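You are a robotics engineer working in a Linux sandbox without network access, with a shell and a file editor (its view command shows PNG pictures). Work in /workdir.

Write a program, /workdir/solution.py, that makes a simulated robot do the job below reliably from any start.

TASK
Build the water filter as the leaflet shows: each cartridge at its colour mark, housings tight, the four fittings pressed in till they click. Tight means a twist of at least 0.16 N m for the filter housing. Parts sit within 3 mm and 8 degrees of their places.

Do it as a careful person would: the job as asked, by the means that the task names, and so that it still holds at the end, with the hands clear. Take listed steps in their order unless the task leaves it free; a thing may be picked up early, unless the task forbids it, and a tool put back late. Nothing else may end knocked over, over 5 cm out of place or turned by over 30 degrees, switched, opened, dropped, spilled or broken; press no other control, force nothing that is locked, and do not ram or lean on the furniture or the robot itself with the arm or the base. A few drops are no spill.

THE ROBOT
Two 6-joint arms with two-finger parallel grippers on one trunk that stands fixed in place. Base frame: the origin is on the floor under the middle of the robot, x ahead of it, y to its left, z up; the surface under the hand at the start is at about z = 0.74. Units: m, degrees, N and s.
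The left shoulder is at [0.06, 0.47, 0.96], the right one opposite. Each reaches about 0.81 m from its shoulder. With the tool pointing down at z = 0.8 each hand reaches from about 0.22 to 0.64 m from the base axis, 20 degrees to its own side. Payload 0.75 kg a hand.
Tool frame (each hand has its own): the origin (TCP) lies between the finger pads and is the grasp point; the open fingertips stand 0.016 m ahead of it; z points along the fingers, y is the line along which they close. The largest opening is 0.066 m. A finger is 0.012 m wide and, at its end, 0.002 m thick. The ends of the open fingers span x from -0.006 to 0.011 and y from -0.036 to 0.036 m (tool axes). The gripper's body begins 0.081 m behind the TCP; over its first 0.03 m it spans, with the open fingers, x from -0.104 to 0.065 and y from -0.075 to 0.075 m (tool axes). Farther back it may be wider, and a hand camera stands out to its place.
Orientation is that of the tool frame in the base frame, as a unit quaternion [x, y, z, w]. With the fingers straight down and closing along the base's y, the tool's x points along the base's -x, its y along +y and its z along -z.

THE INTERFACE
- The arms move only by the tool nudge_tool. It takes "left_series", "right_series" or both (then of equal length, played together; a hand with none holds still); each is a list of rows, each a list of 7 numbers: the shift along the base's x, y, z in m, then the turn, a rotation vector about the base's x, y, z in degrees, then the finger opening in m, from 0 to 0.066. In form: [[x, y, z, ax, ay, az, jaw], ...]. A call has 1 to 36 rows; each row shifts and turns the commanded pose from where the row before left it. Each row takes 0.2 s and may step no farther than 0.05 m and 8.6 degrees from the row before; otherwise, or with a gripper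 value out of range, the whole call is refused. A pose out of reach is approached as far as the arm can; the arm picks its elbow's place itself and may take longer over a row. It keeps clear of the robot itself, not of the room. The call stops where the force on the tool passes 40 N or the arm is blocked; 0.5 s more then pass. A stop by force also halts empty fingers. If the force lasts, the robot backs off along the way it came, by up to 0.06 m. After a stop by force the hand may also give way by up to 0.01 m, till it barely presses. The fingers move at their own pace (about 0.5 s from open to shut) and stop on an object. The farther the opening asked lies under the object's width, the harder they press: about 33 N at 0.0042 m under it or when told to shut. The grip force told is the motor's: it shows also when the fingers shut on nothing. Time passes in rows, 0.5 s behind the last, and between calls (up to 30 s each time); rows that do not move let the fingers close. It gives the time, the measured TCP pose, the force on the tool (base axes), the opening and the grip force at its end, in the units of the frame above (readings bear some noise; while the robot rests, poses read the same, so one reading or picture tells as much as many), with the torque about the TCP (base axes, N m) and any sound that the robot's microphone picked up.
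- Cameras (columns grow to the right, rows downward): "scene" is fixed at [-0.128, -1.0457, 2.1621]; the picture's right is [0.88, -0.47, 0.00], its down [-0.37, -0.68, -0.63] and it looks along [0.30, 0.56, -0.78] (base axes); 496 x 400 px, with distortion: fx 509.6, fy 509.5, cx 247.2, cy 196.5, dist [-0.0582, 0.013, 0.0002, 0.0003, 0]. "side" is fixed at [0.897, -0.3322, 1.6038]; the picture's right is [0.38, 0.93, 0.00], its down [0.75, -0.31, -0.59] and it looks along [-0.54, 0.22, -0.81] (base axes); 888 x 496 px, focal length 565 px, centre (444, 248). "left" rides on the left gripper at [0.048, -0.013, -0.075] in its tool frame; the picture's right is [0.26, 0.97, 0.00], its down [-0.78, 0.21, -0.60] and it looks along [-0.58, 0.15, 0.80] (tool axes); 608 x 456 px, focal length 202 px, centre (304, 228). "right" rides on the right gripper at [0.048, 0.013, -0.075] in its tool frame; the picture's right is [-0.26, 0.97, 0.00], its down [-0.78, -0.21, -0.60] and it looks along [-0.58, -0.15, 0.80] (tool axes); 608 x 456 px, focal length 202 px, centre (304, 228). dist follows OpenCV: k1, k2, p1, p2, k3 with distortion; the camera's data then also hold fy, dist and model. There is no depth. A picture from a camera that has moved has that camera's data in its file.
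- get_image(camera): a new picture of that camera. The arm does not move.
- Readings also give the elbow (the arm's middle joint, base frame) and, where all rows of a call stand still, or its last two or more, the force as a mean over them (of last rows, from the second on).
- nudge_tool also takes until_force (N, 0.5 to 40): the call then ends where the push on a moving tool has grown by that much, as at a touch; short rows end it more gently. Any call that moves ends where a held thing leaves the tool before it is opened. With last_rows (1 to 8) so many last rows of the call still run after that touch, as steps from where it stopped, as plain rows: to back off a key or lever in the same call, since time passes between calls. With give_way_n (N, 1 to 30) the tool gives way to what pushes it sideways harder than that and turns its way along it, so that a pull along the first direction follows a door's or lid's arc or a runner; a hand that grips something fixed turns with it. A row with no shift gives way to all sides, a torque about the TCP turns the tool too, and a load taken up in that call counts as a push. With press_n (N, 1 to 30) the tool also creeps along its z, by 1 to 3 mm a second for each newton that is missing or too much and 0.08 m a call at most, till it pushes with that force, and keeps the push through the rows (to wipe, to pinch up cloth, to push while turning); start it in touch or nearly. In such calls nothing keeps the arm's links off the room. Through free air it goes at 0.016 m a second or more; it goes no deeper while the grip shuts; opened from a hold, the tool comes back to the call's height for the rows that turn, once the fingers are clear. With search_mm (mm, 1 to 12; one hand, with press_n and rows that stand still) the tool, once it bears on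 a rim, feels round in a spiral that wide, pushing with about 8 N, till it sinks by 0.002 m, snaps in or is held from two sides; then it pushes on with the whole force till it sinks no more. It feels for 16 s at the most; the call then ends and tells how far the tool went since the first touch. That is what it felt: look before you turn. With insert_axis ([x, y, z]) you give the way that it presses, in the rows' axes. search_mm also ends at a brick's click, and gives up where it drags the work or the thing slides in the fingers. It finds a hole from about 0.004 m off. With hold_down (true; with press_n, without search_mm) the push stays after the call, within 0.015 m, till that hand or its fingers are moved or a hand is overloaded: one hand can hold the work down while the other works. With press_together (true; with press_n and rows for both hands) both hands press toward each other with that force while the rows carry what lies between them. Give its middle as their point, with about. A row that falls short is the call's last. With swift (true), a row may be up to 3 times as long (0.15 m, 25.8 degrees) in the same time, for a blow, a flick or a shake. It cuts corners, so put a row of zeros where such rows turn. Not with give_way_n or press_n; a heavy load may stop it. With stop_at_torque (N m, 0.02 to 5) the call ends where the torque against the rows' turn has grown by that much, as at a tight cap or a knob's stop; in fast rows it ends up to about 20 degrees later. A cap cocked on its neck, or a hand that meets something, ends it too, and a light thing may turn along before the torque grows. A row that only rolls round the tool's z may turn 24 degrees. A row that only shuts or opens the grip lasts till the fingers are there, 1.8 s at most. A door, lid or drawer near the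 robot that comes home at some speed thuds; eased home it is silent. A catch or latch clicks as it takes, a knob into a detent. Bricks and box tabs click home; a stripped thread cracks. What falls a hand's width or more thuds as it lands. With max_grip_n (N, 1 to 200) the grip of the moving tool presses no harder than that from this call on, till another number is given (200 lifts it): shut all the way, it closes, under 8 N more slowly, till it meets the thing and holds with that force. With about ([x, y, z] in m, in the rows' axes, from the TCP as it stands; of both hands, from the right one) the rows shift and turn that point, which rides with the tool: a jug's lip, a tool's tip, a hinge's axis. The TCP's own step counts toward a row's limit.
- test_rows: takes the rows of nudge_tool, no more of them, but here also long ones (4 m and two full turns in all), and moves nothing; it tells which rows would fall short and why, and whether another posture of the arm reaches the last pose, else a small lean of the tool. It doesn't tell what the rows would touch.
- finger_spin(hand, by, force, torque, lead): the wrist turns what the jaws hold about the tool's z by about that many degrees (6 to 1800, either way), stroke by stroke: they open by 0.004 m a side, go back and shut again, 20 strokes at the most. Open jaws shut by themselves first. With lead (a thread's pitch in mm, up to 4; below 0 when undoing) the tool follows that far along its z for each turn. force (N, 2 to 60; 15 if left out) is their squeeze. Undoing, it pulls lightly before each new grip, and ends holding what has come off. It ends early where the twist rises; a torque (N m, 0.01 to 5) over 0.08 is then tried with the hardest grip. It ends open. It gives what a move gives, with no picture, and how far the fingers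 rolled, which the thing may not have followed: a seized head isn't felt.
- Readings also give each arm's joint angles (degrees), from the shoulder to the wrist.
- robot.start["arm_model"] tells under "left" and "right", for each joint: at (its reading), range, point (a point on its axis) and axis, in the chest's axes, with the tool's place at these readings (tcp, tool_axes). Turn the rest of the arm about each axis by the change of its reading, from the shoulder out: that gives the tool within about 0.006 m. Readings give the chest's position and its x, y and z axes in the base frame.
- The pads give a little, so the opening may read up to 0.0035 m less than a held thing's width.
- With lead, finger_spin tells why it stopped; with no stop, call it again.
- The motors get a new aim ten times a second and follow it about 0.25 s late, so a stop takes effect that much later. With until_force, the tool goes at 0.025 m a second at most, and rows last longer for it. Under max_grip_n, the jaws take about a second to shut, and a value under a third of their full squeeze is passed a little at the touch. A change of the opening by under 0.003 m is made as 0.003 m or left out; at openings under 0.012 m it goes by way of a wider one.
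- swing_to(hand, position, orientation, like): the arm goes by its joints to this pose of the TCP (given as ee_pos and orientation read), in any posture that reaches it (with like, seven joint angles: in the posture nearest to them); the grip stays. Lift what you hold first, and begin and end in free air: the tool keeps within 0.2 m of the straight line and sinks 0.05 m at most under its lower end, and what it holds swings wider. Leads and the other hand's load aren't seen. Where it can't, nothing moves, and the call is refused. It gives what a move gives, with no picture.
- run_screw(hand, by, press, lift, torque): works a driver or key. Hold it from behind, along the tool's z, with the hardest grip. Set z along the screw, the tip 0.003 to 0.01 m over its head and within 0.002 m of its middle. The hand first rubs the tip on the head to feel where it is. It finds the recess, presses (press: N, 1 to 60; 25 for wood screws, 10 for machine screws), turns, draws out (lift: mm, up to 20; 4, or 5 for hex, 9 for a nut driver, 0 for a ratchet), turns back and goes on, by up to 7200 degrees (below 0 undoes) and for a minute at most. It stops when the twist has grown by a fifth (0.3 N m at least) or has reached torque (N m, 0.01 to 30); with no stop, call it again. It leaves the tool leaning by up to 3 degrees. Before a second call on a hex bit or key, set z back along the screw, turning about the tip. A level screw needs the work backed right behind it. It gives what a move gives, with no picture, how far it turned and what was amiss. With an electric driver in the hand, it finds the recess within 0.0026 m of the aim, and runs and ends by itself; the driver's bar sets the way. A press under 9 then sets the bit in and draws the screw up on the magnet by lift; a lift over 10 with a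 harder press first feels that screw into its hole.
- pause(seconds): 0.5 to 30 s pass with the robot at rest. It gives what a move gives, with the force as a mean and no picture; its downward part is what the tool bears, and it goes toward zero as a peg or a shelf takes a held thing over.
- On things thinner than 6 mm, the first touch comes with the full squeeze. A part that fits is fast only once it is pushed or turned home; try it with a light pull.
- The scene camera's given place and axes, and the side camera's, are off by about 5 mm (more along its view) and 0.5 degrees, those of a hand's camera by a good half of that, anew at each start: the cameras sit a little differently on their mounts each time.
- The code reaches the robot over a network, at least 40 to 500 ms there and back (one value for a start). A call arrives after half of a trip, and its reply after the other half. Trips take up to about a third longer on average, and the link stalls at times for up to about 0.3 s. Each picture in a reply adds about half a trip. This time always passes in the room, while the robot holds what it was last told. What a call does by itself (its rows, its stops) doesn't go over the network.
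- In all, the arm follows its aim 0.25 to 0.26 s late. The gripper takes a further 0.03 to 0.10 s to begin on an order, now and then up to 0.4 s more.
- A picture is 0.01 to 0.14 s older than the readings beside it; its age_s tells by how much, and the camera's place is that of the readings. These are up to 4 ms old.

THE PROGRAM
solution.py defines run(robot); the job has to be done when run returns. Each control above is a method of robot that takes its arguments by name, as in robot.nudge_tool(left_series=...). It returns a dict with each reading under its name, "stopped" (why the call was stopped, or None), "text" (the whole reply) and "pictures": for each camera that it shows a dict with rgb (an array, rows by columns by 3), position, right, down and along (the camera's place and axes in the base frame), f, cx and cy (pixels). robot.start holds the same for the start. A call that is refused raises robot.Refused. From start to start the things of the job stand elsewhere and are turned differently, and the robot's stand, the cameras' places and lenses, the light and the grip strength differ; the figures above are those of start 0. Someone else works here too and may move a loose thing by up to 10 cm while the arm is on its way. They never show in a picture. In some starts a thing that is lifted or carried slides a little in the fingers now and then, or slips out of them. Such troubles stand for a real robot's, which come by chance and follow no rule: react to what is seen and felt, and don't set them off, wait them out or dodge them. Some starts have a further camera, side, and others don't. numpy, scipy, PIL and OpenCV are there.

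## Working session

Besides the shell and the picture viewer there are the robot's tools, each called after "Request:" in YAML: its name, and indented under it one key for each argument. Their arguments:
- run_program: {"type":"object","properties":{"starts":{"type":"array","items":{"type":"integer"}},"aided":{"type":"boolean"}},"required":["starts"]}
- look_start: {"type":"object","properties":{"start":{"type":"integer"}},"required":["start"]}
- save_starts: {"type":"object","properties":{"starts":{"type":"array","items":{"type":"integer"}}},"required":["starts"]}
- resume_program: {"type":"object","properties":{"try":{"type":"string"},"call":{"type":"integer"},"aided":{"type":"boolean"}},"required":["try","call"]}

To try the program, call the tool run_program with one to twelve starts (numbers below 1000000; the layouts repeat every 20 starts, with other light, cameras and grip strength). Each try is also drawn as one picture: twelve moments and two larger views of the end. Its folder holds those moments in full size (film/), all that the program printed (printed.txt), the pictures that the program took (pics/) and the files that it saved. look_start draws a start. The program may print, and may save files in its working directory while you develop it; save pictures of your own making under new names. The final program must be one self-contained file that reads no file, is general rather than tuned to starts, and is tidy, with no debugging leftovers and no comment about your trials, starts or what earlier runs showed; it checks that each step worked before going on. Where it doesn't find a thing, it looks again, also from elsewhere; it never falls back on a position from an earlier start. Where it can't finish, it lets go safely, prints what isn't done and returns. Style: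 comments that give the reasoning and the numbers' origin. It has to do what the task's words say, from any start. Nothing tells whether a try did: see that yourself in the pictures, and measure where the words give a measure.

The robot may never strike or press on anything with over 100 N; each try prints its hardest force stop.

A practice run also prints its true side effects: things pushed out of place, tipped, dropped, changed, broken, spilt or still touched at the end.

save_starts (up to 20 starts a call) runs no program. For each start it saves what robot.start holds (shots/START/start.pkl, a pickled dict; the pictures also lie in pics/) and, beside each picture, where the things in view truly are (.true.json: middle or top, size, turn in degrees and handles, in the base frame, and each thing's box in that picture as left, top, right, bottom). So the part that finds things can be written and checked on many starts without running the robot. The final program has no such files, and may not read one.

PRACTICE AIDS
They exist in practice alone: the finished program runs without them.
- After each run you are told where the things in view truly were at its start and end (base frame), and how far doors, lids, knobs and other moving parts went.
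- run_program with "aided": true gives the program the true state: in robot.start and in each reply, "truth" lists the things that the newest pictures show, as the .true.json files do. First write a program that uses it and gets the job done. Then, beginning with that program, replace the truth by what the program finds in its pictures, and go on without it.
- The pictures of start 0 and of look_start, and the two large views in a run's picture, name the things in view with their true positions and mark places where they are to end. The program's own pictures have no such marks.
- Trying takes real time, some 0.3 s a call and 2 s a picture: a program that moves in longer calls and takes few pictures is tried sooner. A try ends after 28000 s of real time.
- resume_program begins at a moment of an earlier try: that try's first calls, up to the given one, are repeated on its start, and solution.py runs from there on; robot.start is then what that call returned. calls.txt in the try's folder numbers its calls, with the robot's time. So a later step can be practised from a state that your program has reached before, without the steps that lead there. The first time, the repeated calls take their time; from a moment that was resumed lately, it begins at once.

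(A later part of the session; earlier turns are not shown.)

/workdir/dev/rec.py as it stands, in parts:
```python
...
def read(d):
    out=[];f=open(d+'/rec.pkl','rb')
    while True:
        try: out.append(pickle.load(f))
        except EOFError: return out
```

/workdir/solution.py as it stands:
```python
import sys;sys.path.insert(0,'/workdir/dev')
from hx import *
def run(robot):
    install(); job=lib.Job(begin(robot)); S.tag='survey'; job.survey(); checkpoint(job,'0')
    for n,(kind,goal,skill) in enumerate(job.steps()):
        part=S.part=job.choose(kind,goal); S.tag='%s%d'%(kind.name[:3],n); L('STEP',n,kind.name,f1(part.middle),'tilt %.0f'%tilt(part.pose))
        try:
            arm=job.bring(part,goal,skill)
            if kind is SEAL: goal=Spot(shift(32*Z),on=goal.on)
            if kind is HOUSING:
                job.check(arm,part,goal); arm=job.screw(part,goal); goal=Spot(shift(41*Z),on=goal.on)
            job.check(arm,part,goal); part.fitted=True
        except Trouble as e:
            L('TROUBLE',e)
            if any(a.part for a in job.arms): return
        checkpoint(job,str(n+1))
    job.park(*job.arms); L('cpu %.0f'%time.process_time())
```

```bash
cd /workdir && cut -c1-170 runs/028_start0/log.txt | awk '/STEP 9 /{exit} {print}' | head -150
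```

```text
#40 t100 stock ora1.20 plu1.47 plu1.30 plu1.31 hou1.09 hou0.93 hou0.93 bla1.08 sea1.05 sea0.99 sea0.97 whi1.18 han1.09 elb1.20 met1.05 spo0.78 ['whi', 'bla', 'ora']
#40 t100 CHECKPOINT 0
#40 t100 STEP 0 seal [-0.0 -88.3 14.2] tilt 0
#40 t100  route 3.4 right row 5  
#42 t135   confirm q1.34 moved [0.4 0.3 0.1] T-B[0.0 -0.4 -0.3] t0/0
#44 t140   clasp True w3.2 err [-0.8 0.1 0.1] lean 30
#46 t142   inhand 0.74 at [-1.9 -87.2 38.4] moved [-0.7 1.3 2.4] T-B[-0.5 -0.1 -1.4] t2/3 w3.2
#46 t142  route 3.7 right row 10  
#48 t148   inhand 0.58 at [189.2 29.0 67.6] moved [-1.5 0.6 -0.9] T-B[0.3 -0.4 0.4] t3/1 w3.2
#50 t151   inhand 0.51 at [190.8 27.0 58.4] moved [-0.3 -0.3 -0.2] T-B[1.1 -0.5 0.7] t9/8 w3.2
#57 t165   push 0 err [0.5 0.0 2.0 0.0 -0.2 -0.1] T-B[0.4 0.1 -0.2] t9/8
#58 t167   push 0 err [0.5 0.4 -0.6 0.0 -0.1 0.2] T-B[1.0 -0.7 -0.0] t9/8
#59 t171   push 0 err [1.0 0.4 2.0 0.2 -0.0 0.3] T-B[1.1 -0.7 0.1] t3/0
#60 t171   inhand 0.54 at [189.6 27.9 51.7] moved [0.3 -0.3 -0.1] T-B[0.8 -0.4 0.3] t3/1 w3.2
#64 t177   check q0.31 [-0.4 0.0 -1.2 -0.5 0.5 0.0] T-B[0.7 -0.1 1.2] t0/1 slip [-0.1 -0.1 -0.0]
#64 t177 CHECKPOINT 1
#64 t177 STEP 1 seal [0.2 -0.6 14.0] tilt 0
#64 t177  route 3.4 left row 12  
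#67 t189   confirm q1.02 moved [0.6 -0.3 0.3] T-B[-0.3 0.4 -0.3] t0/1
#69 t193   clasp True w2.6 err [-0.2 -0.6 0.8] lean 31
#71 t196   inhand 0.53 at [2.6 -4.0 38.7] moved [1.3 -1.7 1.2] T-B[-0.3 0.5 -0.7] t2/2 w2.6
#71 t196  route 2.0 left row 13  
#73 t201   inhand 0.41 at [189.7 117.4 66.0] moved [-0.5 -0.0 -0.6] T-B[-0.2 0.2 1.0] t2/1 w2.6
#75 t205   inhand 0.42 at [186.5 113.3 58.8] moved [0.1 0.2 -0.3] T-B[-0.6 0.6 0.3] t9/8 w2.4
#82 t218   push 0 err [0.3 -0.8 -0.1 -0.2 -0.0 0.1] T-B[0.5 0.0 0.9] t9/8
#83 t220   push 0 err [-0.9 -2.1 0.1 -0.3 -0.1 -0.2] T-B[0.2 0.4 1.2] t9/8
#84 t225   push 0 err [-0.0 -2.0 1.0 -0.1 -0.1 -0.1] T-B[-0.3 0.6 0.2] t1/0
#85 t225   inhand 0.41 at [190.0 113.5 50.6] moved [0.3 -0.5 -0.2] T-B[-0.6 1.1 0.4] t1/1 w2.4
#89 t231   check q0.63 [0.7 -1.2 -0.7 -0.2 0.3 0.0] T-B[-0.7 0.3 0.7] t0/0 slip [0.2 -0.2 -0.0]
#89 t231 CHECKPOINT 2
#89 t231 STEP 2 seal [-0.1 87.7 14.0] tilt 0
#89 t231  route 3.4 right row 10  
#92 t242   LOW share 0.45
#92 t242   confirm q1.25 moved [1.0 0.1 0.1] T-B[-0.4 -0.3 -0.1] t0/1
#94 t247   clasp True w3.1 err [1.4 1.5 0.6] lean 16
#96 t250   inhand 0.64 at [3.6 90.0 36.4] moved [2.4 4.3 1.8] T-B[-1.9 -0.6 0.6] t4/5 w3.1
#96 t250  route 1.7 right row 11  
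#98 t255   inhand 0.53 at [189.8 -62.9 66.4] moved [-0.7 -0.5 -0.5] T-B[-1.3 0.5 0.6] t2/1 w3.1
#101 t260   inhand 0.57 at [190.0 -62.0 58.9] moved [0.0 -0.0 -0.3] T-B[-0.9 -0.0 1.2] t10/8 w3.1
#108 t274   push 0 err [0.6 -0.3 0.6 0.3 -0.3 -0.2] T-B[-0.5 0.7 1.3] t10/8
#109 t276   push 0 err [2.1 -0.8 1.0 0.0 -0.2 -0.3] T-B[-1.0 -0.0 1.3] t10/8
#110 t280   push 0 err [1.5 -0.2 -0.1 -0.1 -0.2 -0.1] T-B[-0.7 0.8 0.2] t2/0
#111 t280   inhand 0.53 at [190.1 -59.9 48.8] moved [0.1 0.3 -1.0] T-B[-0.8 0.5 1.2] t2/1 w3.1
#115 t286   check q0.75 [1.6 0.9 0.8 1.2 -4.1 0.1] T-B[0.1 0.1 -0.8] t0/4 slip [-0.1 -0.2 -0.0]
#115 t286 CHECKPOINT 3
#115 t286 STEP 3 black cartridge [88.3 410.7 42.0] tilt 0
#115 t286  route 1.9 left row 9  
#118 t297   confirm q0.92 moved [0.0 0.3 -0.2] T-B[0.1 -0.5 0.2] t0/0
#122 t306   clasp True w35.4 err [-0.5 0.2 -0.1] lean 45
#124 t309   inhand 0.57 at [86.4 412.8 25.6] moved [0.3 -0.0 0.2] T-B[-0.4 -0.3 0.4] t0/1 w35.4
#124 t309  route 0.9 left row 9  
#126 t317   inhand 0.51 at [188.8 26.0 66.9] moved [0.1 -0.2 -0.5] T-B[-0.4 -0.3 -0.9] t0/0 w35.4
#137 t339   push 2 err [-0.7 0.9 -2.3 0.5 -0.2 -0.0] T-B[-0.0 0.0 -0.8] t1/1
#138 t339   inhand 0.38 at [189.8 28.0 47.8] moved [0.5 -0.1 0.1] T-B[-0.5 0.1 -0.8] t1/1 w35.4
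#139 t342   push 1 err [0.6 0.3 0.6 -0.1 -0.3 0.0] T-B[-0.4 -0.2 -0.6] t0/0
#143 t348   check q0.86 [0.2 0.3 -0.1 0.2 0.6 0.1] T-B[-0.5 -0.1 0.1] t0/1 slip [0.2 -0.3 -0.0]
#143 t348 CHECKPOINT 4
#143 t348 STEP 4 white cartridge [104.2 278.8 42.1] tilt 0
#143 t348  route 1.4 left row 11  
#145 t353   confirm q0.97 moved [0.1 0.0 0.1] T-B[0.1 -0.3 -0.1] t0/0
#147 t359   clasp True w36.4 err [0.1 -0.2 0.1] lean 15
#149 t361   LOW share 0.21
#149 t361   inhand 0.52 at [103.7 278.1 27.0] moved [0.2 0.1 0.2] T-B[-0.3 -0.8 0.0] t0/0 w36.4
#149 t361  route 0.8 left row 11  
#151 t367   inhand 0.39 at [189.6 114.6 66.7] moved [0.0 -0.8 -0.4] T-B[-0.1 0.0 0.3] t1/0 w36.4
#159 t383   push 2 err [0.1 -0.6 -2.2 -0.2 0.1 0.1] T-B[-0.0 -0.5 0.2] t0/0
#160 t383   inhand 0.37 at [188.5 115.3 47.8] moved [-0.6 0.2 -0.0] T-B[0.6 -0.7 0.2] t0/0 w36.4
#161 t386   push 1 err [-0.3 -0.9 -0.1 0.1 0.2 -0.2] T-B[0.4 -0.4 0.1] t0/0
#165 t392   check q0.69 [-3.4 1.5 -0.0 1.7 2.6 -1.1] T-B[1.7 -1.6 0.1] t0/3 slip [0.2 0.2 0.0]
#165 t392 CHECKPOINT 5
#165 t392 STEP 5 orange cartridge [110.1 217.8 42.1] tilt 0
#165 t392  route 3.6 right row 61  
#169 t408   confirm q1.46 moved [0.1 0.1 -0.1] T-B[0.2 -0.4 0.1] t0/0
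#173 t417   clasp True w35.5 err [0.1 0.3 -0.6] lean 45
#175 t420   inhand 0.84 at [108.4 218.6 23.4] moved [-0.6 0.7 -0.4] T-B[0.5 -1.1 0.6] t1/1 w35.5
#175 t420  route 0.7 right row 33  
#180 t450   inhand 0.75 at [189.4 -61.0 68.0] moved [0.6 0.1 0.4] T-B[0.2 -0.3 0.0] t0/0 w35.5
#184 t459   push 2 err [-0.5 -2.1 -3.8 -0.9 -0.2 0.5] T-B[0.6 1.2 -0.2] t4/1
#185 t459   inhand 0.77 at [188.1 -64.7 46.4] moved [-0.4 -1.6 0.2] T-B[1.0 2.8 -0.4] t4/1 w35.5
#187 t462   inhand 0.69 at [188.3 -60.9 58.5] moved [-0.2 0.5 0.3] T-B[0.7 1.3 -0.5] t2/1 w35.5
#192 t472   push 2 err [-0.9 -2.1 -4.2 -1.1 0.0 0.5] T-B[1.2 2.2 -0.8] t2/1
#193 t472   inhand 0.69 at [189.1 -62.9 45.4] moved [0.4 0.3 -0.4] T-B[0.8 2.0 -0.4] t2/1 w35.5
#194 t475   push 1 err [0.0 -0.3 0.4 -0.1 -0.0 0.3] T-B[0.4 1.2 -0.4] t1/0
#198 t480   check q1.09 [-0.1 -0.3 0.0 -1.0 0.1 0.1] T-B[0.3 0.3 -0.0] t0/1 slip [0.1 0.1 -0.1]
#198 t480 CHECKPOINT 6
#198 t480 STEP 6 plug [42.9 145.2 12.1] tilt 0
#198 t480  route 6.6 right row 59  
#200 t488   confirm q1.28 moved [0.7 -0.5 0.0] T-B[-0.1 -0.1 -0.1] t0/0
#203 t495   clasp True w24.3 err [0.0 -0.2 -0.2] lean 15
#205 t498   inhand 0.64 at [43.3 144.1 26.4] moved [0.4 0.6 0.6] T-B[0.2 -0.5 -0.4] t0/1 w24.3
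#205 t498  route 5.2 right row 59  
#207 t503   inhand 0.61 at [192.6 28.7 132.5] moved [-0.3 0.2 -0.5] T-B[-0.1 0.0 -0.5] t1/1 w24.1
#216 t520   push 2 err [-0.1 -0.1 -1.5 -0.1 -0.2 -0.1] T-B[-0.6 -0.2 -0.3] t1/0
#217 t520   inhand 0.69 at [189.2 27.6 110.5] moved [0.2 -0.0 0.1] T-B[-0.8 -0.2 -0.5] t1/0 w24.1
#218 t523   push 1 err [0.4 0.3 2.6 0.3 -0.2 -0.2] T-B[-0.0 -0.6 -0.4] t0/0
#219 t525   push 3 err [0.6 0.5 2.5 0.3 -0.3 -0.1] T-B[-0.3 -0.8 -0.3] t0/0
#220 t527   push 6 err [0.6 0.3 2.5 0.3 -0.3 -0.0] T-B[-0.3 -0.6 -0.3] t0/0
#224 t532   check q0.77 [0.2 0.1 -0.2 -0.1 1.2 0.2] T-B[-0.1 -0.3 0.3] t0/1 slip [-0.1 -0.3 -0.0]
#224 t532 CHECKPOINT 7
#224 t532 STEP 7 plug [65.9 338.6 12.0] tilt 0
#224 t532  route 7.5 left row 58  
#227 t543   confirm q1.13 moved [0.5 0.4 -0.1] T-B[0.1 -0.4 0.1] t0/0
#231 t551   clasp True w24.5 err [-0.5 -0.1 0.3] lean 30
#233 t554   inhand 0.44 at [67.6 337.3 28.0] moved [0.4 0.1 -0.2] T-B[-0.0 -0.8 -0.0] t0/1 w24.3
#233 t554  route 4.5 left row 40  
#235 t560   inhand 0.47 at [190.7 114.0 129.9] moved [0.9 -0.9 -0.6] T-B[-1.6 0.8 1.1] t4/3 w24.3
#241 t572   push 2 err [-0.3 -0.3 -1.0 -0.2 0.2 0.1] T-B[-1.3 0.7 1.2] t4/3
#242 t572   inhand 0.55 at [188.3 115.1 110.8] moved [-0.0 0.1 -0.1] T-B[-1.3 0.6 1.2] t4/2 w24.3
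#243 t575   push 1 err [1.0 0.3 2.7 -0.3 -0.5 0.1] T-B[-1.8 0.0 0.5] t4/2
#244 t577   push 3 err [1.4 0.0 2.5 -0.0 -0.5 -0.1] T-B[-1.2 0.3 0.7] t4/2
#245 t579   push 6 err [1.1 0.1 2.2 -0.1 -0.3 -0.0] T-B[-1.8 0.2 1.0] t5/2
#249 t584   check q1.02 [1.5 -1.2 -0.7 -0.8 -2.0 0.3] T-B[-0.7 0.2 0.9] t0/1 slip [-0.1 0.2 -0.0]
#249 t584 CHECKPOINT 8
#249 t584 STEP 8 plug [-20.9 351.6 12.0] tilt 0
#249 t584  route 10.2 left row 32  
#251 t591   confirm q0.12 moved [0.0 0.0 0.0] T-B[0.3 -0.1 -0.0] t0/0
#255 t603   hunted plug q1.42 [-20.9 351.5 12.0] T-B[0.3 0.0 0.0] t0/0
#255 t603  route 10.2 left row 32  
#257 t612   confirm q0.13 moved [0.0 0.0 0.0] T-B[0.3 0.0 0.0] t0/0
#261 t624   hunted plug q1.41 [-20.9 351.5 12.0] T-B[0.3 0.1 0.0] t0/0
#261 t624  route 10.1 left row 32  
#263 t632   confirm q0.09 moved [0.0 0.0 0.0] T-B[0.3 0.1 0.0] t0/0
#267 t644   hunted plug q1.42 [-20.9 351.6 12.0] T-B[0.4 -0.0 0.0] t0/0
#267 t644  route 10.2 left row 32  
#269 t652   confirm q0.10 moved [0.0 0.0 0.0] T-B[0.4 -0.0 0.0] t0/0
#273 t664   hunted plug q1.39 [-20.9 351.5 12.0] T-B[0.4 0.1 0.0] t0/0
#273 t664  route 10.2 left row 32  
#275 t672   confirm q0.14 moved [0.0 0.0 0.0] T-B[0.4 0.1 0.0] t0/0
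#279 t684   hunted plug q1.40 [-20.9 351.5 12.0] T-B[0.4 0.0 0.0] t0/0
#279 t684  route 10.3 left row 32  
#281 t692   confirm q0.09 moved [0.0 0.0 0.0] T-B[0.4 0.0 0.0] t0/0
#285 t704   hunted plug q1.44 [-20.9 351.6 12.0] T-B[0.4 -0.0 0.0] t0/0
#285 t704  route 10.1 left row 32  
#287 t712   confirm q0.13 moved [-42.0 -111.4 -11.0] T-B[42.4 111.4 11.0] t0/0
#291 t723   hunted plug q1.33 [-20.8 351.4 12.0] T-B[0.2 0.1 0.0] t0/0
#291 t723  route 10.2 left row 32  
#293 t730   confirm q0.05 moved [0.0 0.0 0.0] T-B[0.2 0.1 0.0] t0/0
#297 t742   hunted plug q1.41 [-20.8 351.4 12.0] T-B[0.2 0.1 0.0] t0/0
#297 t742  route 10.5 left row 32  
#299 t750   confirm q0.09 moved [0.0 0.0 0.0] T-B[0.2 0.1 0.0] t0/0
#303 t762   hunted plug q1.41 [-20.9 351.4 12.0] T-B[0.3 0.1 0.0] t0/0
#303 t762  route 10.5 left row 32  
#305 t770   confirm q0.09 moved [0.0 0.0 0.0] T-B[0.3 0.1 0.0] t0/0
#309 t782   hunted plug q1.40 [-21.0 351.5 12.0] T-B[0.4 0.0 0.0] t0/0
#309 t782  route 10.7 left row 32  
#311 t790   confirm q0.12 moved [0.0 0.0 0.0] T-B[0.4 0.0 0.0] t0/0
#315 t802   hunted plug q1.46 [-20.8 351.5 12.0] T-B[0.3 0.1 0.0] t0/0
#315 t802  route 10.2 left row 32  
#317 t810   confirm q0.17 moved [0.0 0.0 0.0] T-B[0.3 0.1 0.0] t0/0
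#321 t822   hunted plug q1.40 [-20.9 351.5 12.0] T-B[0.4 0.0 0.0] t0/0
```

```bash
cd /workdir && grep -hE "STEP|TROUBLE|check|STOP|hunted|LOW|cpu|stock" runs/028_start7/log.txt runs/028_start14/log.txt | cut -c1-200; cat runs/028_start0/printed.txt | tail -20
```

```text
#40 t89 stock ora1.43 plu1.30 plu0.97 plu0.89 hou1.05 hou0.86 hou0.87 bla1.00 sea1.02 sea1.01 sea0.97 whi1.26 han1.12 elb1.12 met0.97 spo0.66 ['whi', 'bla', 'ora']
#40 t89 STEP 0 seal [-0.1 87.6 14.2] tilt 0
#64 t161   check q0.79 [-0.0 -0.5 14.7 -13.8 -1.2 -0.0] T-B[0.3 -1.7 1.4] t15/14 slip [0.1 0.0 0.1]
#64 t161 STEP 1 seal [-0.2 -88.2 14.0] tilt 0
#66 t168   LOW share 0.49
#70 t175   LOW share 0.39
#90 t208   check q0.37 [0.4 -1.3 -1.6 -0.9 0.3 0.0] T-B[-0.3 0.0 1.6] t0/1 slip [0.1 -0.0 -0.0]
#90 t208 STEP 2 seal [0.0 -0.5 14.0] tilt 0
#92 t213   LOW share 0.45
#96 t220   LOW share 0.39
#115 t252   check q0.78 [0.5 0.1 -0.6 -1.5 -1.2 0.0] T-B[-0.4 1.3 0.6] t0/2 slip [0.2 0.3 -0.0]
#115 t252 STEP 3 black cartridge [-17.1 357.3 42.1] tilt 0
#136 t290   check q0.72 [-3.5 2.8 -1.3 1.7 3.1 0.0] T-B[1.4 -1.5 1.4] t0/4 slip [-0.0 -0.2 -0.0]
#136 t290 STEP 4 white cartridge [87.3 288.9 42.1] tilt 0
#153 t320   check q0.42 [-5.3 0.3 -1.1 0.6 4.5 -0.4] T-B[2.1 -0.0 1.3] t0/5 slip [0.2 -0.0 0.0]
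#153 t320 STEP 5 orange cartridge [87.3 214.9 42.2] tilt 0
#161 t335   LOW share 0.27
#180 t367   check q1.03 [-0.5 1.3 -0.3 0.2 0.9 0.2] T-B[0.1 -0.3 0.3] t0/1 slip [0.1 -0.1 -0.0]
#180 t367 STEP 6 plug [27.2 280.9 12.1] tilt 0
#188 t384   LOW share 0.49
#218 t431   check q0.59 [0.6 0.3 2.5 -2.0 -3.5 -0.2] T-B[-0.0 0.4 -1.0] t0/1 slip [0.5 -0.3 0.1]
#218 t431 STEP 7 plug [261.9 216.8 0.9] tilt 0
#220 t438   LOW share 0.00
#226 t448   LOW share 0.00
#245 t480   check q0.93 [1.2 -0.8 8.4 0.2 4.5 -0.3] T-B[1.7 -0.6 -0.9] t29/8 slip [0.2 0.0 -0.0]
#245 t480 STEP 8 plug [324.3 274.2 1.0] tilt 180
#255 t505   LOW share 0.42
#286 t564   check q0.52 [0.6 -0.0 -0.2 -0.6 0.9 0.0] T-B[-0.6 0.8 0.6] t0/2 slip [-0.2 -0.1 0.0]
#286 t564 STEP 9 housing [189.8 224.6 49.0] tilt 0
#314 t619   check q0.14 [-0.2 0.9 -1.2 2.5 2.1 -0.4] T-B[-1.4 1.3 1.3] t0/3 slip [0.1 -0.3 0.0]
#364 t805   sent l 63 {'stop_at_torque': 0.25}  STOP stopped in row 20 (left hand): the torque grew by the amount asked; the commanded pose is now the measured one
#370 t812   check q0.08 [-0.0 0.3 -1.5 -0.1 0.4 -0.3] T-B[-0.2 -0.7 0.5] t0/0 slip [-0.0 0.2 -0.2]
#370 t812 STEP 10 housing [190.3 324.8 48.9] tilt 0
#378 t828   LOW share 0.00
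#395 t857   check q0.14 [-0.7 -0.7 -4.4 0.7 2.5 0.2] T-B[-1.3 -0.2 4.5] t0/3 slip [0.0 0.4 -0.0]
#419 t943   sent l 63 {'stop_at_torque': 0.25}  STOP stopped in row 3 (left hand): the torque grew by the amount asked; the commanded pose is now the measured one
#425 t950   check q0.36 [-0.5 -1.5 -2.3 -3.9 0.7 -1.1] T-B[0.1 -2.4 7.4] t0/4 slip [0.0 0.4 -0.0]
#425 t950 STEP 11 housing [150.7 -234.7 27.6] tilt 92
#466 t1038   check q0.24 [-0.8 -0.4 0.1 -0.6 0.7 0.4] T-B[-0.4 0.7 -0.1] t0/1 slip [-0.0 -0.1 -0.1]
#515 t1183   sent l 42 {'stop_at_torque': 0.25}  STOP stopped in row 17 (left hand): the torque grew by the amount asked; the commanded pose is now the measured one
#521 t1190   check q0.06 [-1.1 2.0 2.6 2.7 3.6 -0.1] T-B[-2.8 1.7 0.6] t0/5 slip [-1.3 0.6 -0.6]
#521 t1190 STEP 12 elbow [225.1 -304.2 8.0] tilt 90
#521 t1190 TROUBLE no room to grasp the elbow
#521 t1190 STEP 13 meter [52.7 -325.5 18.2] tilt 0
#583 t1303   check q0.12 [-0.7 -0.0 -0.3 -0.3 0.9 -0.3] T-B[0.6 -0.6 0.7] t0/1 y-95/-1 slip [-1.7 0.9 -0.7]
#583 t1303 STEP 14 spout [190.3 -339.6 70.9] tilt 4
#629 t1399 TROUBLE the right arm stopped: stopped in row 3 (right hand): the held thing left the tool; the commanded pose is now the measured one
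#40 t84 stock ora1.41 plu1.45 plu1.34 plu1.02 hou0.94 hou0.94 hou0.81 bla1.06 sea0.94 sea0.90 sea0.82 whi1.33 han1.09 elb1.20 met1.01 spo0.75 ['whi', 'bla', 'ora']
#40 t84 STEP 0 seal [-0.1 -88.3 14.1] tilt 0
#42 t120   LOW share 0.49
#63 t151   check q0.87 [0.8 -0.1 2.3 -4.0 -5.2 -0.1] T-B[-0.2 -0.2 -2.3] t0/7 slip [0.0 -0.2 0.0]
#63 t151 STEP 1 seal [-0.2 88.1 14.1] tilt 0
#89 t192   check q0.64 [0.2 -1.1 1.0 -2.1 -3.3 0.3] T-B[0.2 -0.2 -1.0] t0/4 slip [0.1 -0.1 0.0]
#89 t192 STEP 2 seal [0.2 -0.9 13.9] tilt 0
#119 t244   LOW share 0.49
#123 t249   check q0.68 [-0.7 1.9 11.2 1.4 4.5 0.6] T-B[-2.4 -0.9 4.8] t23/5 slip [-0.0 -0.1 0.0]
#123 t249 STEP 3 black cartridge [121.3 478.8 7.9] tilt 90
#141 t286   LOW share 0.47
#146 t293   check q0.62 [-0.8 0.1 -0.1 0.2 1.6 0.1] T-B[-0.2 -0.2 0.1] t0/2 slip [0.0 0.1 -0.1]
#146 t293 STEP 4 white cartridge [71.1 287.9 42.1] tilt 0
#154 t309   LOW share 0.45
#171 t334   check q0.49 [-4.1 0.7 0.0 1.3 3.5 -0.4] T-B[2.0 -0.9 0.1] t0/4 slip [-0.1 -0.0 0.0]
#171 t334 STEP 5 orange cartridge [87.3 215.3 42.1] tilt 0
#178 t348   LOW share 0.31
#196 t377   check q1.19 [-0.5 1.0 0.3 0.2 0.3 0.3] T-B[0.5 -0.6 -0.3] t0/0 slip [-0.2 0.5 0.2]
#196 t377 STEP 6 plug [171.0 313.7 12.0] tilt 0
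#222 t419   check q0.75 [0.5 -0.3 0.1 -0.2 0.2 0.4] T-B[-0.3 -0.0 0.2] t0/1 slip [-0.2 0.4 0.1]
#222 t419 STEP 7 plug [40.0 198.3 12.1] tilt 0
#224 t423   LOW share 0.45
#228 t429   LOW share 0.44
#247 t458   check q0.64 [0.7 0.3 -1.2 0.7 -0.2 -0.1] T-B[-0.7 -0.5 1.6] t0/4 slip [-0.1 0.1 0.0]
#247 t458 STEP 8 plug [83.9 342.6 12.0] tilt 0
#326 t620   LOW share 0.46
#338 t640   LOW share 0.00
#340 t647   LOW share 0.00
#350 t662   LOW share 0.00
#357 t672   LOW share 0.35
#357 t672   check q0.39 [0.7 0.9 -0.2 2.2 -2.1 1.6] T-B[-0.1 -0.9 0.4] t0/3 slip [-0.2 0.4 -0.1]
#357 t672 STEP 9 housing [152.7 217.6 27.4] tilt 92
#383 t721   check q0.21 [0.8 0.3 -1.2 0.2 0.4 0.0] T-B[-0.9 -0.3 1.2] t0/0 slip [0.0 0.0 0.0]
#535 t1074   sent l 28 {'stop_at_torque': 0.25}  STOP stopped in row 15 (left hand): the torque grew by the amount asked; the commanded pose is now the measured one
#541 t1080   check q0.19 [-0.3 0.2 -0.4 -0.0 0.8 0.5] T-B[0.1 -0.4 -0.6] t0/1 slip [-1.3 0.0 -0.1]
#541 t1080 STEP 10 housing [273.8 276.3 23.2] tilt 82
#638 t1233   check q-0.00 [-0.9 -0.6 -4.4 2.9 -0.4 -1.9] T-B[0.4 1.9 4.5] t0/3 slip [-0.5 0.1 -0.3]
#771 t1580   sent l 48 {'stop_at_torque': 0.25}  STOP stopped in row 26 (left hand): the held thing left the tool; the commanded pose is now the measured one
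#777 t1587   LOW share 0.23
#777 t1587   check q-0.07 [5.0 0.1 4.0 -1.3 -4.0 -2.6] T-B[16.7 -7.4 -4.8] t0/4 slip [-0.6 -0.0 -0.3]
#777 t1587 STEP 11 housing [203.8 -247.7 27.6] tilt 92
#780 t1596   LOW share 0.26
#792 t1614   LOW share 0.18
#794 t1622   LOW share 0.00
#807 t1654   LOW share 0.00
#823 t1688   LOW share 0.00
#841 t1717   LOW share 0.09
#874 t1770   LOW share 0.15
#898 t1811 TROUBLE the housing does not go in
```

```bash
cd /workdir && python3 - <<'E'
import os,glob,re,time
for run in ('028_start0','028_start7','028_start14'):
    L={int(l.split()[0]):(float(l.split()[1]),l.split()[3]) for l in open(f'runs/{run}/calls.txt') if l[0].isdigit()}
    fs=sorted(glob.glob(f'runs/{run}/ck_*.pkl'),key=os.path.getmtime); t0=os.path.getmtime(f'runs/{run}/solution.py')
    ck={m[2]:(int(m[0]),int(m[1])) for m in re.findall(r'#(\d+) t(\d+) CHECKPOINT (\d+)',open(f'runs/{run}/log.txt').read())}
    v=sorted(glob.glob(f'runs/{run}/v_*')); tp=os.path.getmtime(v[0]); print(run,time.ctime(tp),'last',time.ctime(os.path.getmtime(f'runs/{run}/log.txt')),'film',time.ctime(os.path.getmtime(f'runs/{run}/film.png'))); n0=s0=0
    for f in fs:
        k=re.findall(r'ck_(\d+)',f)[0]; n,s=ck[k]; t=os.path.getmtime(f); pics=sum(L[i][1]=='get_image' for i in range(n0+1,n+1))
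        print('  ck%s calls %d pics %d sim %d wall %d'%(k,n-n0,pics,s-s0,t-tp),end=';'); tp,n0,s0=t,n,s
    print()
E
uptime; nproc
```

```text
028_start0 Sat Dec 26 14:01:02 2026 last Sat Dec 26 15:46:19 2026 film Thu Jan  1 00:00:00 1970
  ck0 calls 40 pics 18 sim 100 wall 193;  ck1 calls 24 pics 6 sim 77 wall 158;  ck2 calls 25 pics 6 sim 54 wall 149;  ck3 calls 26 pics 6 sim 55 wall 151;  ck4 calls 28 pics 5 sim 62 wall 172;  ck5 calls 22 pics 5 sim 44 wall 125;  ck6 calls 33 pics 7 sim 88 wall 208;  ck7 calls 26 pics 5 sim 52 wall 146;  ck8 calls 25 pics 5 sim 52 wall 133;  ck9 calls 92 pics 46 sim 306 wall 474;  ck10 calls 137 pics 7 sim 405 wall 1362;  ck11 calls 96 pics 7 sim 296 wall 1051;  ck12 calls 146 pics 12 sim 406 wall 1189;  ck13 calls 48 pics 9 sim 103 wall 411;  ck14 calls 27 pics 5 sim 59 wall 144;
028_start7 Sat Dec 26 14:01:01 2026 last Sat Dec 26 15:12:37 2026 film Thu Jan  1 00:00:00 1970
  ck0 calls 40 pics 18 sim 89 wall 185;  ck1 calls 24 pics 6 sim 72 wall 169;  ck2 calls 26 pics 6 sim 47 wall 134;  ck3 calls 25 pics 6 sim 44 wall 138;  ck4 calls 21 pics 5 sim 38 wall 115;  ck5 calls 17 pics 5 sim 30 wall 92;  ck6 calls 27 pics 6 sim 47 wall 129;  ck7 calls 38 pics 9 sim 64 wall 184;  ck8 calls 27 pics 6 sim 49 wall 129;  ck9 calls 41 pics 8 sim 84 wall 213;  ck10 calls 84 pics 8 sim 248 wall 879;  ck11 calls 55 pics 8 sim 138 wall 453;  ck12 calls 96 pics 11 sim 240 wall 778;  ck13 calls 0 pics 0 sim 0 wall 0;  ck14 calls 62 pics 6 sim 113 wall 346;
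028_start14 Sat Dec 26 14:01:00 2026 last Sat Dec 26 15:49:45 2026 film Thu Jan  1 00:00:00 1970
  ck0 calls 40 pics 18 sim 84 wall 177;  ck1 calls 23 pics 6 sim 67 wall 130;  ck2 calls 26 pics 6 sim 41 wall 110;  ck3 calls 34 pics 6 sim 57 wall 158;  ck4 calls 23 pics 5 sim 44 wall 104;  ck5 calls 25 pics 5 sim 41 wall 112;  ck6 calls 25 pics 5 sim 43 wall 137;  ck7 calls 26 pics 5 sim 42 wall 105;  ck8 calls 25 pics 5 sim 39 wall 107;  ck9 calls 110 pics 23 sim 214 wall 567;  ck10 calls 184 pics 7 sim 408 wall 1273;  ck11 calls 236 pics 11 sim 507 wall 2343;
 15:53:22 up  7:11,  0 users,  load average: 0.10, 0.03, 0.01
2
```

```bash
cd /workdir && cut -c1-150 runs/028_start0/log.txt | awk '/STEP 9 /{p=1} p{print}' | grep -v "clasp True w5" | awk '/STEP 10/{q=1} /STEP 12/{q=0} !q||/stroke|STOP|check/{print}' | sed 's/; the commanded.*//'
```

```text
#341 t890 STEP 9 housing [148.4 -222.2 27.4] tilt 92
#341 t890  route 2.3 right row 37  
#344 t904   confirm q1.06 moved [-0.3 1.0 0.4] T-B[0.4 -0.2 0.3] t91/92
#349 t914   LOW share 0.48
#349 t914   inhand 0.35 at [105.0 -194.8 55.8] moved [-0.1 0.7 0.0] T-B[0.5 -0.2 -0.2] t91/92 w50.8
#349 t914  route 1.1 right row 27  
#351 t921   inhand 0.37 at [188.5 28.6 142.9] moved [-0.6 0.2 0.5] T-B[0.3 -0.7 -0.9] t1/1 w50.8
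#357 t935   push 2 err [-0.0 -0.1 0.9 0.5 0.4 -0.2] T-B[0.6 -0.2 -0.9] t0/1
#358 t935   inhand 0.40 at [188.4 27.5 50.1] moved [-0.0 -0.2 0.3] T-B[0.6 -0.0 -1.1] t0/0 w50.8
#359 t938   push 1 err [0.0 -0.4 1.0 -0.1 0.1 0.0] T-B[0.6 -0.0 -1.0] t0/0
#363 t943   check q0.08 [-0.8 -0.1 0.4 -0.2 0.9 0.7] T-B[0.7 -0.5 -0.4] t0/1 slip [-0.3 0.1 0.1]
#363 t943   stroke right row 49 lean 30 z 111 angle 120
#374 t976   swing Tz 0.09 F [-5.1 -6.6 1.1] z111.2 T-B[0.7 -0.5 -1.4] t0/1
#383 t1004   swing Tz 0.11 F [-5.3 -6.2 2.4] z107.5 T-B[0.7 -0.5 -2.4] t0/1
#395 t1038   swing Tz 0.1 F [-4.1 -5.1 1.1] z108.7 T-B[-0.3 -0.5 -3.4] t0/1
#403 t1064   swing Tz 0.08 F [-4.1 -4.4 0.6] z109.6 T-B[-0.3 -0.5 -4.4] t0/1
#410 t1089   swing Tz 0.09 F [-5.7 -7.2 2.3] z104.3 T-B[-0.3 -0.5 -5.4] t0/1
#417 t1114   swing Tz 0.08 F [-4.2 -5.5 0.6] z103.1 T-B[-0.3 -0.5 -6.4] t0/1
#427 t1145   swing Tz 0.12 F [-6.3 -7.1 2.6] z103.4 T-B[-0.3 -0.5 -7.4] t0/1
#437 t1175   swing Tz 0.08 F [-3.9 -7.0 0.7] z102.9 T-B[-0.3 -0.5 -8.4] t0/1
#445 t1202   swing Tz 0.16 F [-7.2 -7.6 2.0] z101.6 T-B[-0.3 -0.5 -9.4] t0/1
#457 t1235   swing Tz 0.13 F [-1.4 -3.0 1.4] z101.1 T-B[-0.3 -1.5 -9.4] t0/1
#465 t1262   swing Tz 0.24 F [-2.0 -5.6 2.1] z100.5 T-B[-4.3 -6.5 -9.4] t0/1
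#472 t1287   swing Tz 0.35 F [-3.5 -8.9 2.6] z98.5 T-B[-4.3 -6.5 -9.4] t0/1
#478 t1295   LOW share 0.27
#478 t1295   check q-0.18 [-2.8 -6.3 -1.8 -3.5 4.5 -3.6] T-B[-5.7 -2.8 1.0] t0/6 slip [-0.2 0.0 0.1]
#478 t1295 CHECKPOINT 10
#504 t1358   check q-0.12 [1.3 -1.0 -1.3 0.1 -0.2 -0.0] T-B[-1.9 -0.4 1.3] t0/0 slip [-4.5 -5.5 -0.7]
#504 t1358   stroke left row 67 lean 30 z 121 angle 120
#574 t1591   check q0.18 [-0.6 -2.7 -5.5 0.5 0.5 -1.3] T-B[-0.8 2.8 4.5] t0/1 slip [-5.4 -5.6 -0.8]
#665 t1790   check q0.13 [-0.9 1.2 -5.7 -2.1 0.3 -1.6] T-B[0.7 -3.0 5.8] t0/2 slip [-5.8 -4.9 -0.9]
#665 t1790   stroke right row 86 lean 2 z 125 angle 210
#714 t1989   sent r 63 {'stop_at_torque': 0.25}  STOP stopped in row 21 (right hand): the torque grew by the amount asked
#720 t1997   check q0.41 [-0.3 0.3 -5.6 -0.3 1.5 -2.7] T-B[-2.0 0.0 4.6] t0/2 slip [-7.1 -5.4 -1.4]
#720 t1997 STEP 12 elbow [5.1 -364.3 8.1] tilt 90
#720 t1997  route 10.9 right row 163 [([10, -196, 0], 0)] 
#722 t2006   confirm q1.47 moved [-0.4 1.2 0.1] T-B[-0.2 -1.4 -0.2] t90/90 y94/-6
#730 t2021   clasp True w32.0 err [0.5 -1.6 1.7] lean 45
#732 t2024   inhand 0.65 at [-1.7 -340.5 37.5] moved [-0.1 0.4 0.7] T-B[0.7 -0.7 0.7] t90/90 y175/-6 w32.1
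#732 t2024  route 8.5 right row 163 [([10, -196, 0], 0)] 
#734 t2031   inhand 0.25 at [11.7 -193.0 29.5] moved [0.0 0.0 0.0] T-B[-0.7 2.0 -0.0] t1/1 y120/26 w32.1
#738 t2040   push 2 err [0.0 -1.1 -2.1 0.3 0.3 -0.4] T-B[-1.1 2.4 0.6] t1/0 y120/25
#739 t2040   inhand 0.21 at [9.9 -196.3 5.9] moved [0.1 0.0 0.0] T-B[-1.2 2.4 0.6] t1/0 y120/25 w32.1
#740 t2043   push 1 err [0.0 -1.1 -0.3 -0.0 0.0 -0.3] T-B[-1.2 2.5 0.8] t1/0 y120/25
#743 t2048  route 2.6 right row 74  
#745 t2054   confirm q1.38 moved [0.3 1.9 0.7] T-B[-0.6 0.4 -1.0] t1/1 y120/30
#748 t2061   clasp True w14.8 err [-0.3 -0.4 0.2] lean 16
#750 t2064   inhand 0.59 at [10.6 -195.2 29.2] moved [-0.4 0.1 1.0] T-B[-0.1 0.1 -1.7] t1/1 y120/30 w14.8
#750 t2064  route 1.0 right row 26  
#752 t2072   inhand 0.48 at [122.5 67.0 56.9] moved [-0.1 0.6 0.6] T-B[-0.7 0.3 -1.5] t2/0 y-91/178 w14.8
#760 t2087   push 2 err [-0.7 0.2 -3.1 0.0 0.3 -0.1] T-B[-0.0 0.4 -2.0] t2/0 y-91/178
#761 t2087   inhand 0.54 at [123.2 67.1 36.4] moved [0.3 -0.1 -0.0] T-B[-0.3 0.4 -1.9] t2/1 y-91/179 w14.8
#762 t2090   push 6 err [0.4 0.1 3.1 0.8 0.9 -0.8] T-B[-1.0 0.3 -2.2] t2/1 y-92/178
#763 t2092   sent r 7   {'heard': 'snap'}
#763 t2092   push 12 err [0.5 -0.3 1.8 1.5 2.0 -1.8] T-B[-0.9 0.4 -2.0] t1/2 y-92/177
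#764 t2095   push 12 err [0.5 -0.6 1.7 1.8 2.0 -1.6] T-B[-0.9 0.6 -0.9] t0/3 y-92/177
#768 t2100   check q0.49 [-0.4 0.6 2.8 2.4 1.3 -3.0] T-B[-1.0 0.5 -2.1] t0/3 y-92/176 slip [-7.1 -6.2 -1.4]
#768 t2100 CHECKPOINT 13
#768 t2100 STEP 13 meter [45.9 -227.7 19.0] tilt 1
#768 t2100  route 1.6 right row 323  
#771 t2111   confirm q1.07 moved [0.1 0.2 -0.0] T-B[0.5 0.1 -1.0] t0/2 y68/155
#774 t2118   clasp True w30.3 err [0.4 0.2 0.3] lean 13
#776 t2121   inhand 0.65 at [44.9 -226.8 28.5] moved [-0.1 0.3 -0.3] T-B[0.8 0.4 -0.5] t0/3 y68/158 w30.3
#776 t2121  route 0.8 right row 323  
#779 t2131   inhand 0.63 at [121.6 -22.5 57.1] moved [-0.1 0.2 0.7] T-B[-0.7 0.5 -1.1] t2/2 y-92/-3 w30.3
#787 t2146   push 2 err [1.5 -0.8 0.0 0.1 0.1 -0.4] T-B[-0.3 0.7 -0.7] t4/0 y-91/-2
#788 t2146   inhand 0.59 at [123.0 -22.3 39.6] moved [0.4 -0.1 0.0] T-B[-0.6 0.8 -1.7] t4/0 y-91/-1 w30.3
#789 t2149   push 6 err [1.4 -0.6 2.3 0.2 0.3 -0.4] T-B[-1.2 0.4 -0.9] t2/0 y-92/-2
#790 t2151   sent r 6   {'heard': 'snap'}
#790 t2151   push 12 err [0.7 -0.8 1.2 0.6 0.5 -0.8] T-B[-0.5 0.6 -0.8] t0/1 y-93/-2
#791 t2154   push 12 err [0.8 -0.7 1.1 0.6 0.8 -1.1] T-B[-0.5 0.5 -0.7] t0/1 y-93/-2
#795 t2159   check q0.15 [-3.0 2.5 -2.0 2.9 3.1 -0.9] T-B[2.0 -1.7 2.4] t0/4 y-93/-2 slip [-7.5 -6.0 -1.3]
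#795 t2159 CHECKPOINT 14
#795 t2159 STEP 14 spout [190.5 -339.4 70.8] tilt 4
#795 t2159  route 1.8 right row 837  
#797 t2165   confirm q0.86 moved [4.3 -1.7 2.1] T-B[1.7 0.6 -1.9] t5/0 y-79/-77
#797 t2165  route 1.8 right row 837  
#799 t2170   confirm q0.89 moved [0.7 0.6 -0.2] T-B[1.0 0.0 -1.8] t5/2 y-79/-77
#802 t2178   clasp True w8.7 err [0.8 0.7 0.6] lean 13
#804 t2180   inhand 0.35 at [190.3 -308.8 25.1] moved [0.3 -0.8 -3.2] T-B[-0.3 0.2 1.7] t5/3 y-78/-78 w8.7
#804 t2180  route 0.7 right row 837  
#806 t2185   inhand 0.50 at [195.2 -130.8 60.4] moved [0.5 1.9 -1.0] T-B[-1.6 -1.9 2.0] t2/3 y-92/-90 w8.7
#808 t2189   inhand 0.53 at [191.5 -140.6 56.4] moved [-0.2 -0.4 0.5] T-B[-1.5 -0.8 2.4] t1/1 y-94/-92 w8.7
#816 t2205   push 2 err [0.2 0.4 -2.8 0.4 0.2 -0.3] T-B[-1.6 -1.2 2.1] t1/0 y-93/-92
#817 t2205   inhand 0.52 at [193.0 -137.8 36.4] moved [0.3 0.0 0.0] T-B[-1.8 -1.3 2.1] t1/1 y-93/-92 w8.7
#818 t2208   push 6 err [-0.3 0.3 0.9 0.9 0.6 -0.7] T-B[-1.0 -1.2 1.6] t0/1 y-94/-92
#819 t2210   push 12 err [0.0 -0.0 0.7 2.3 0.9 -1.6] T-B[-0.7 -1.4 2.6] t0/3 y-94/-93
#820 t2212   push 17 err [0.6 0.7 -1.9 2.8 1.1 -1.6] T-B[-1.1 -1.3 5.6] t1/3 y-94/-93
#821 t2215   push 22 err [-0.1 0.4 -8.3 3.1 1.9 -2.0] T-B[-1.0 -2.1 12.1] t0/4 y-94/-94
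#822 t2218   push 27 err [-0.2 0.4 -9.6 4.2 2.0 -2.6] T-B[-0.5 -2.5 14.0] t0/5 y-94/-94
#823 t2221   push 32 err [-0.2 1.1 -11.8 4.3 2.2 -2.6] T-B[-0.4 -3.2 16.2] t0/5 y-94/-94
#825 t2225 TROUBLE the spout did not click
```

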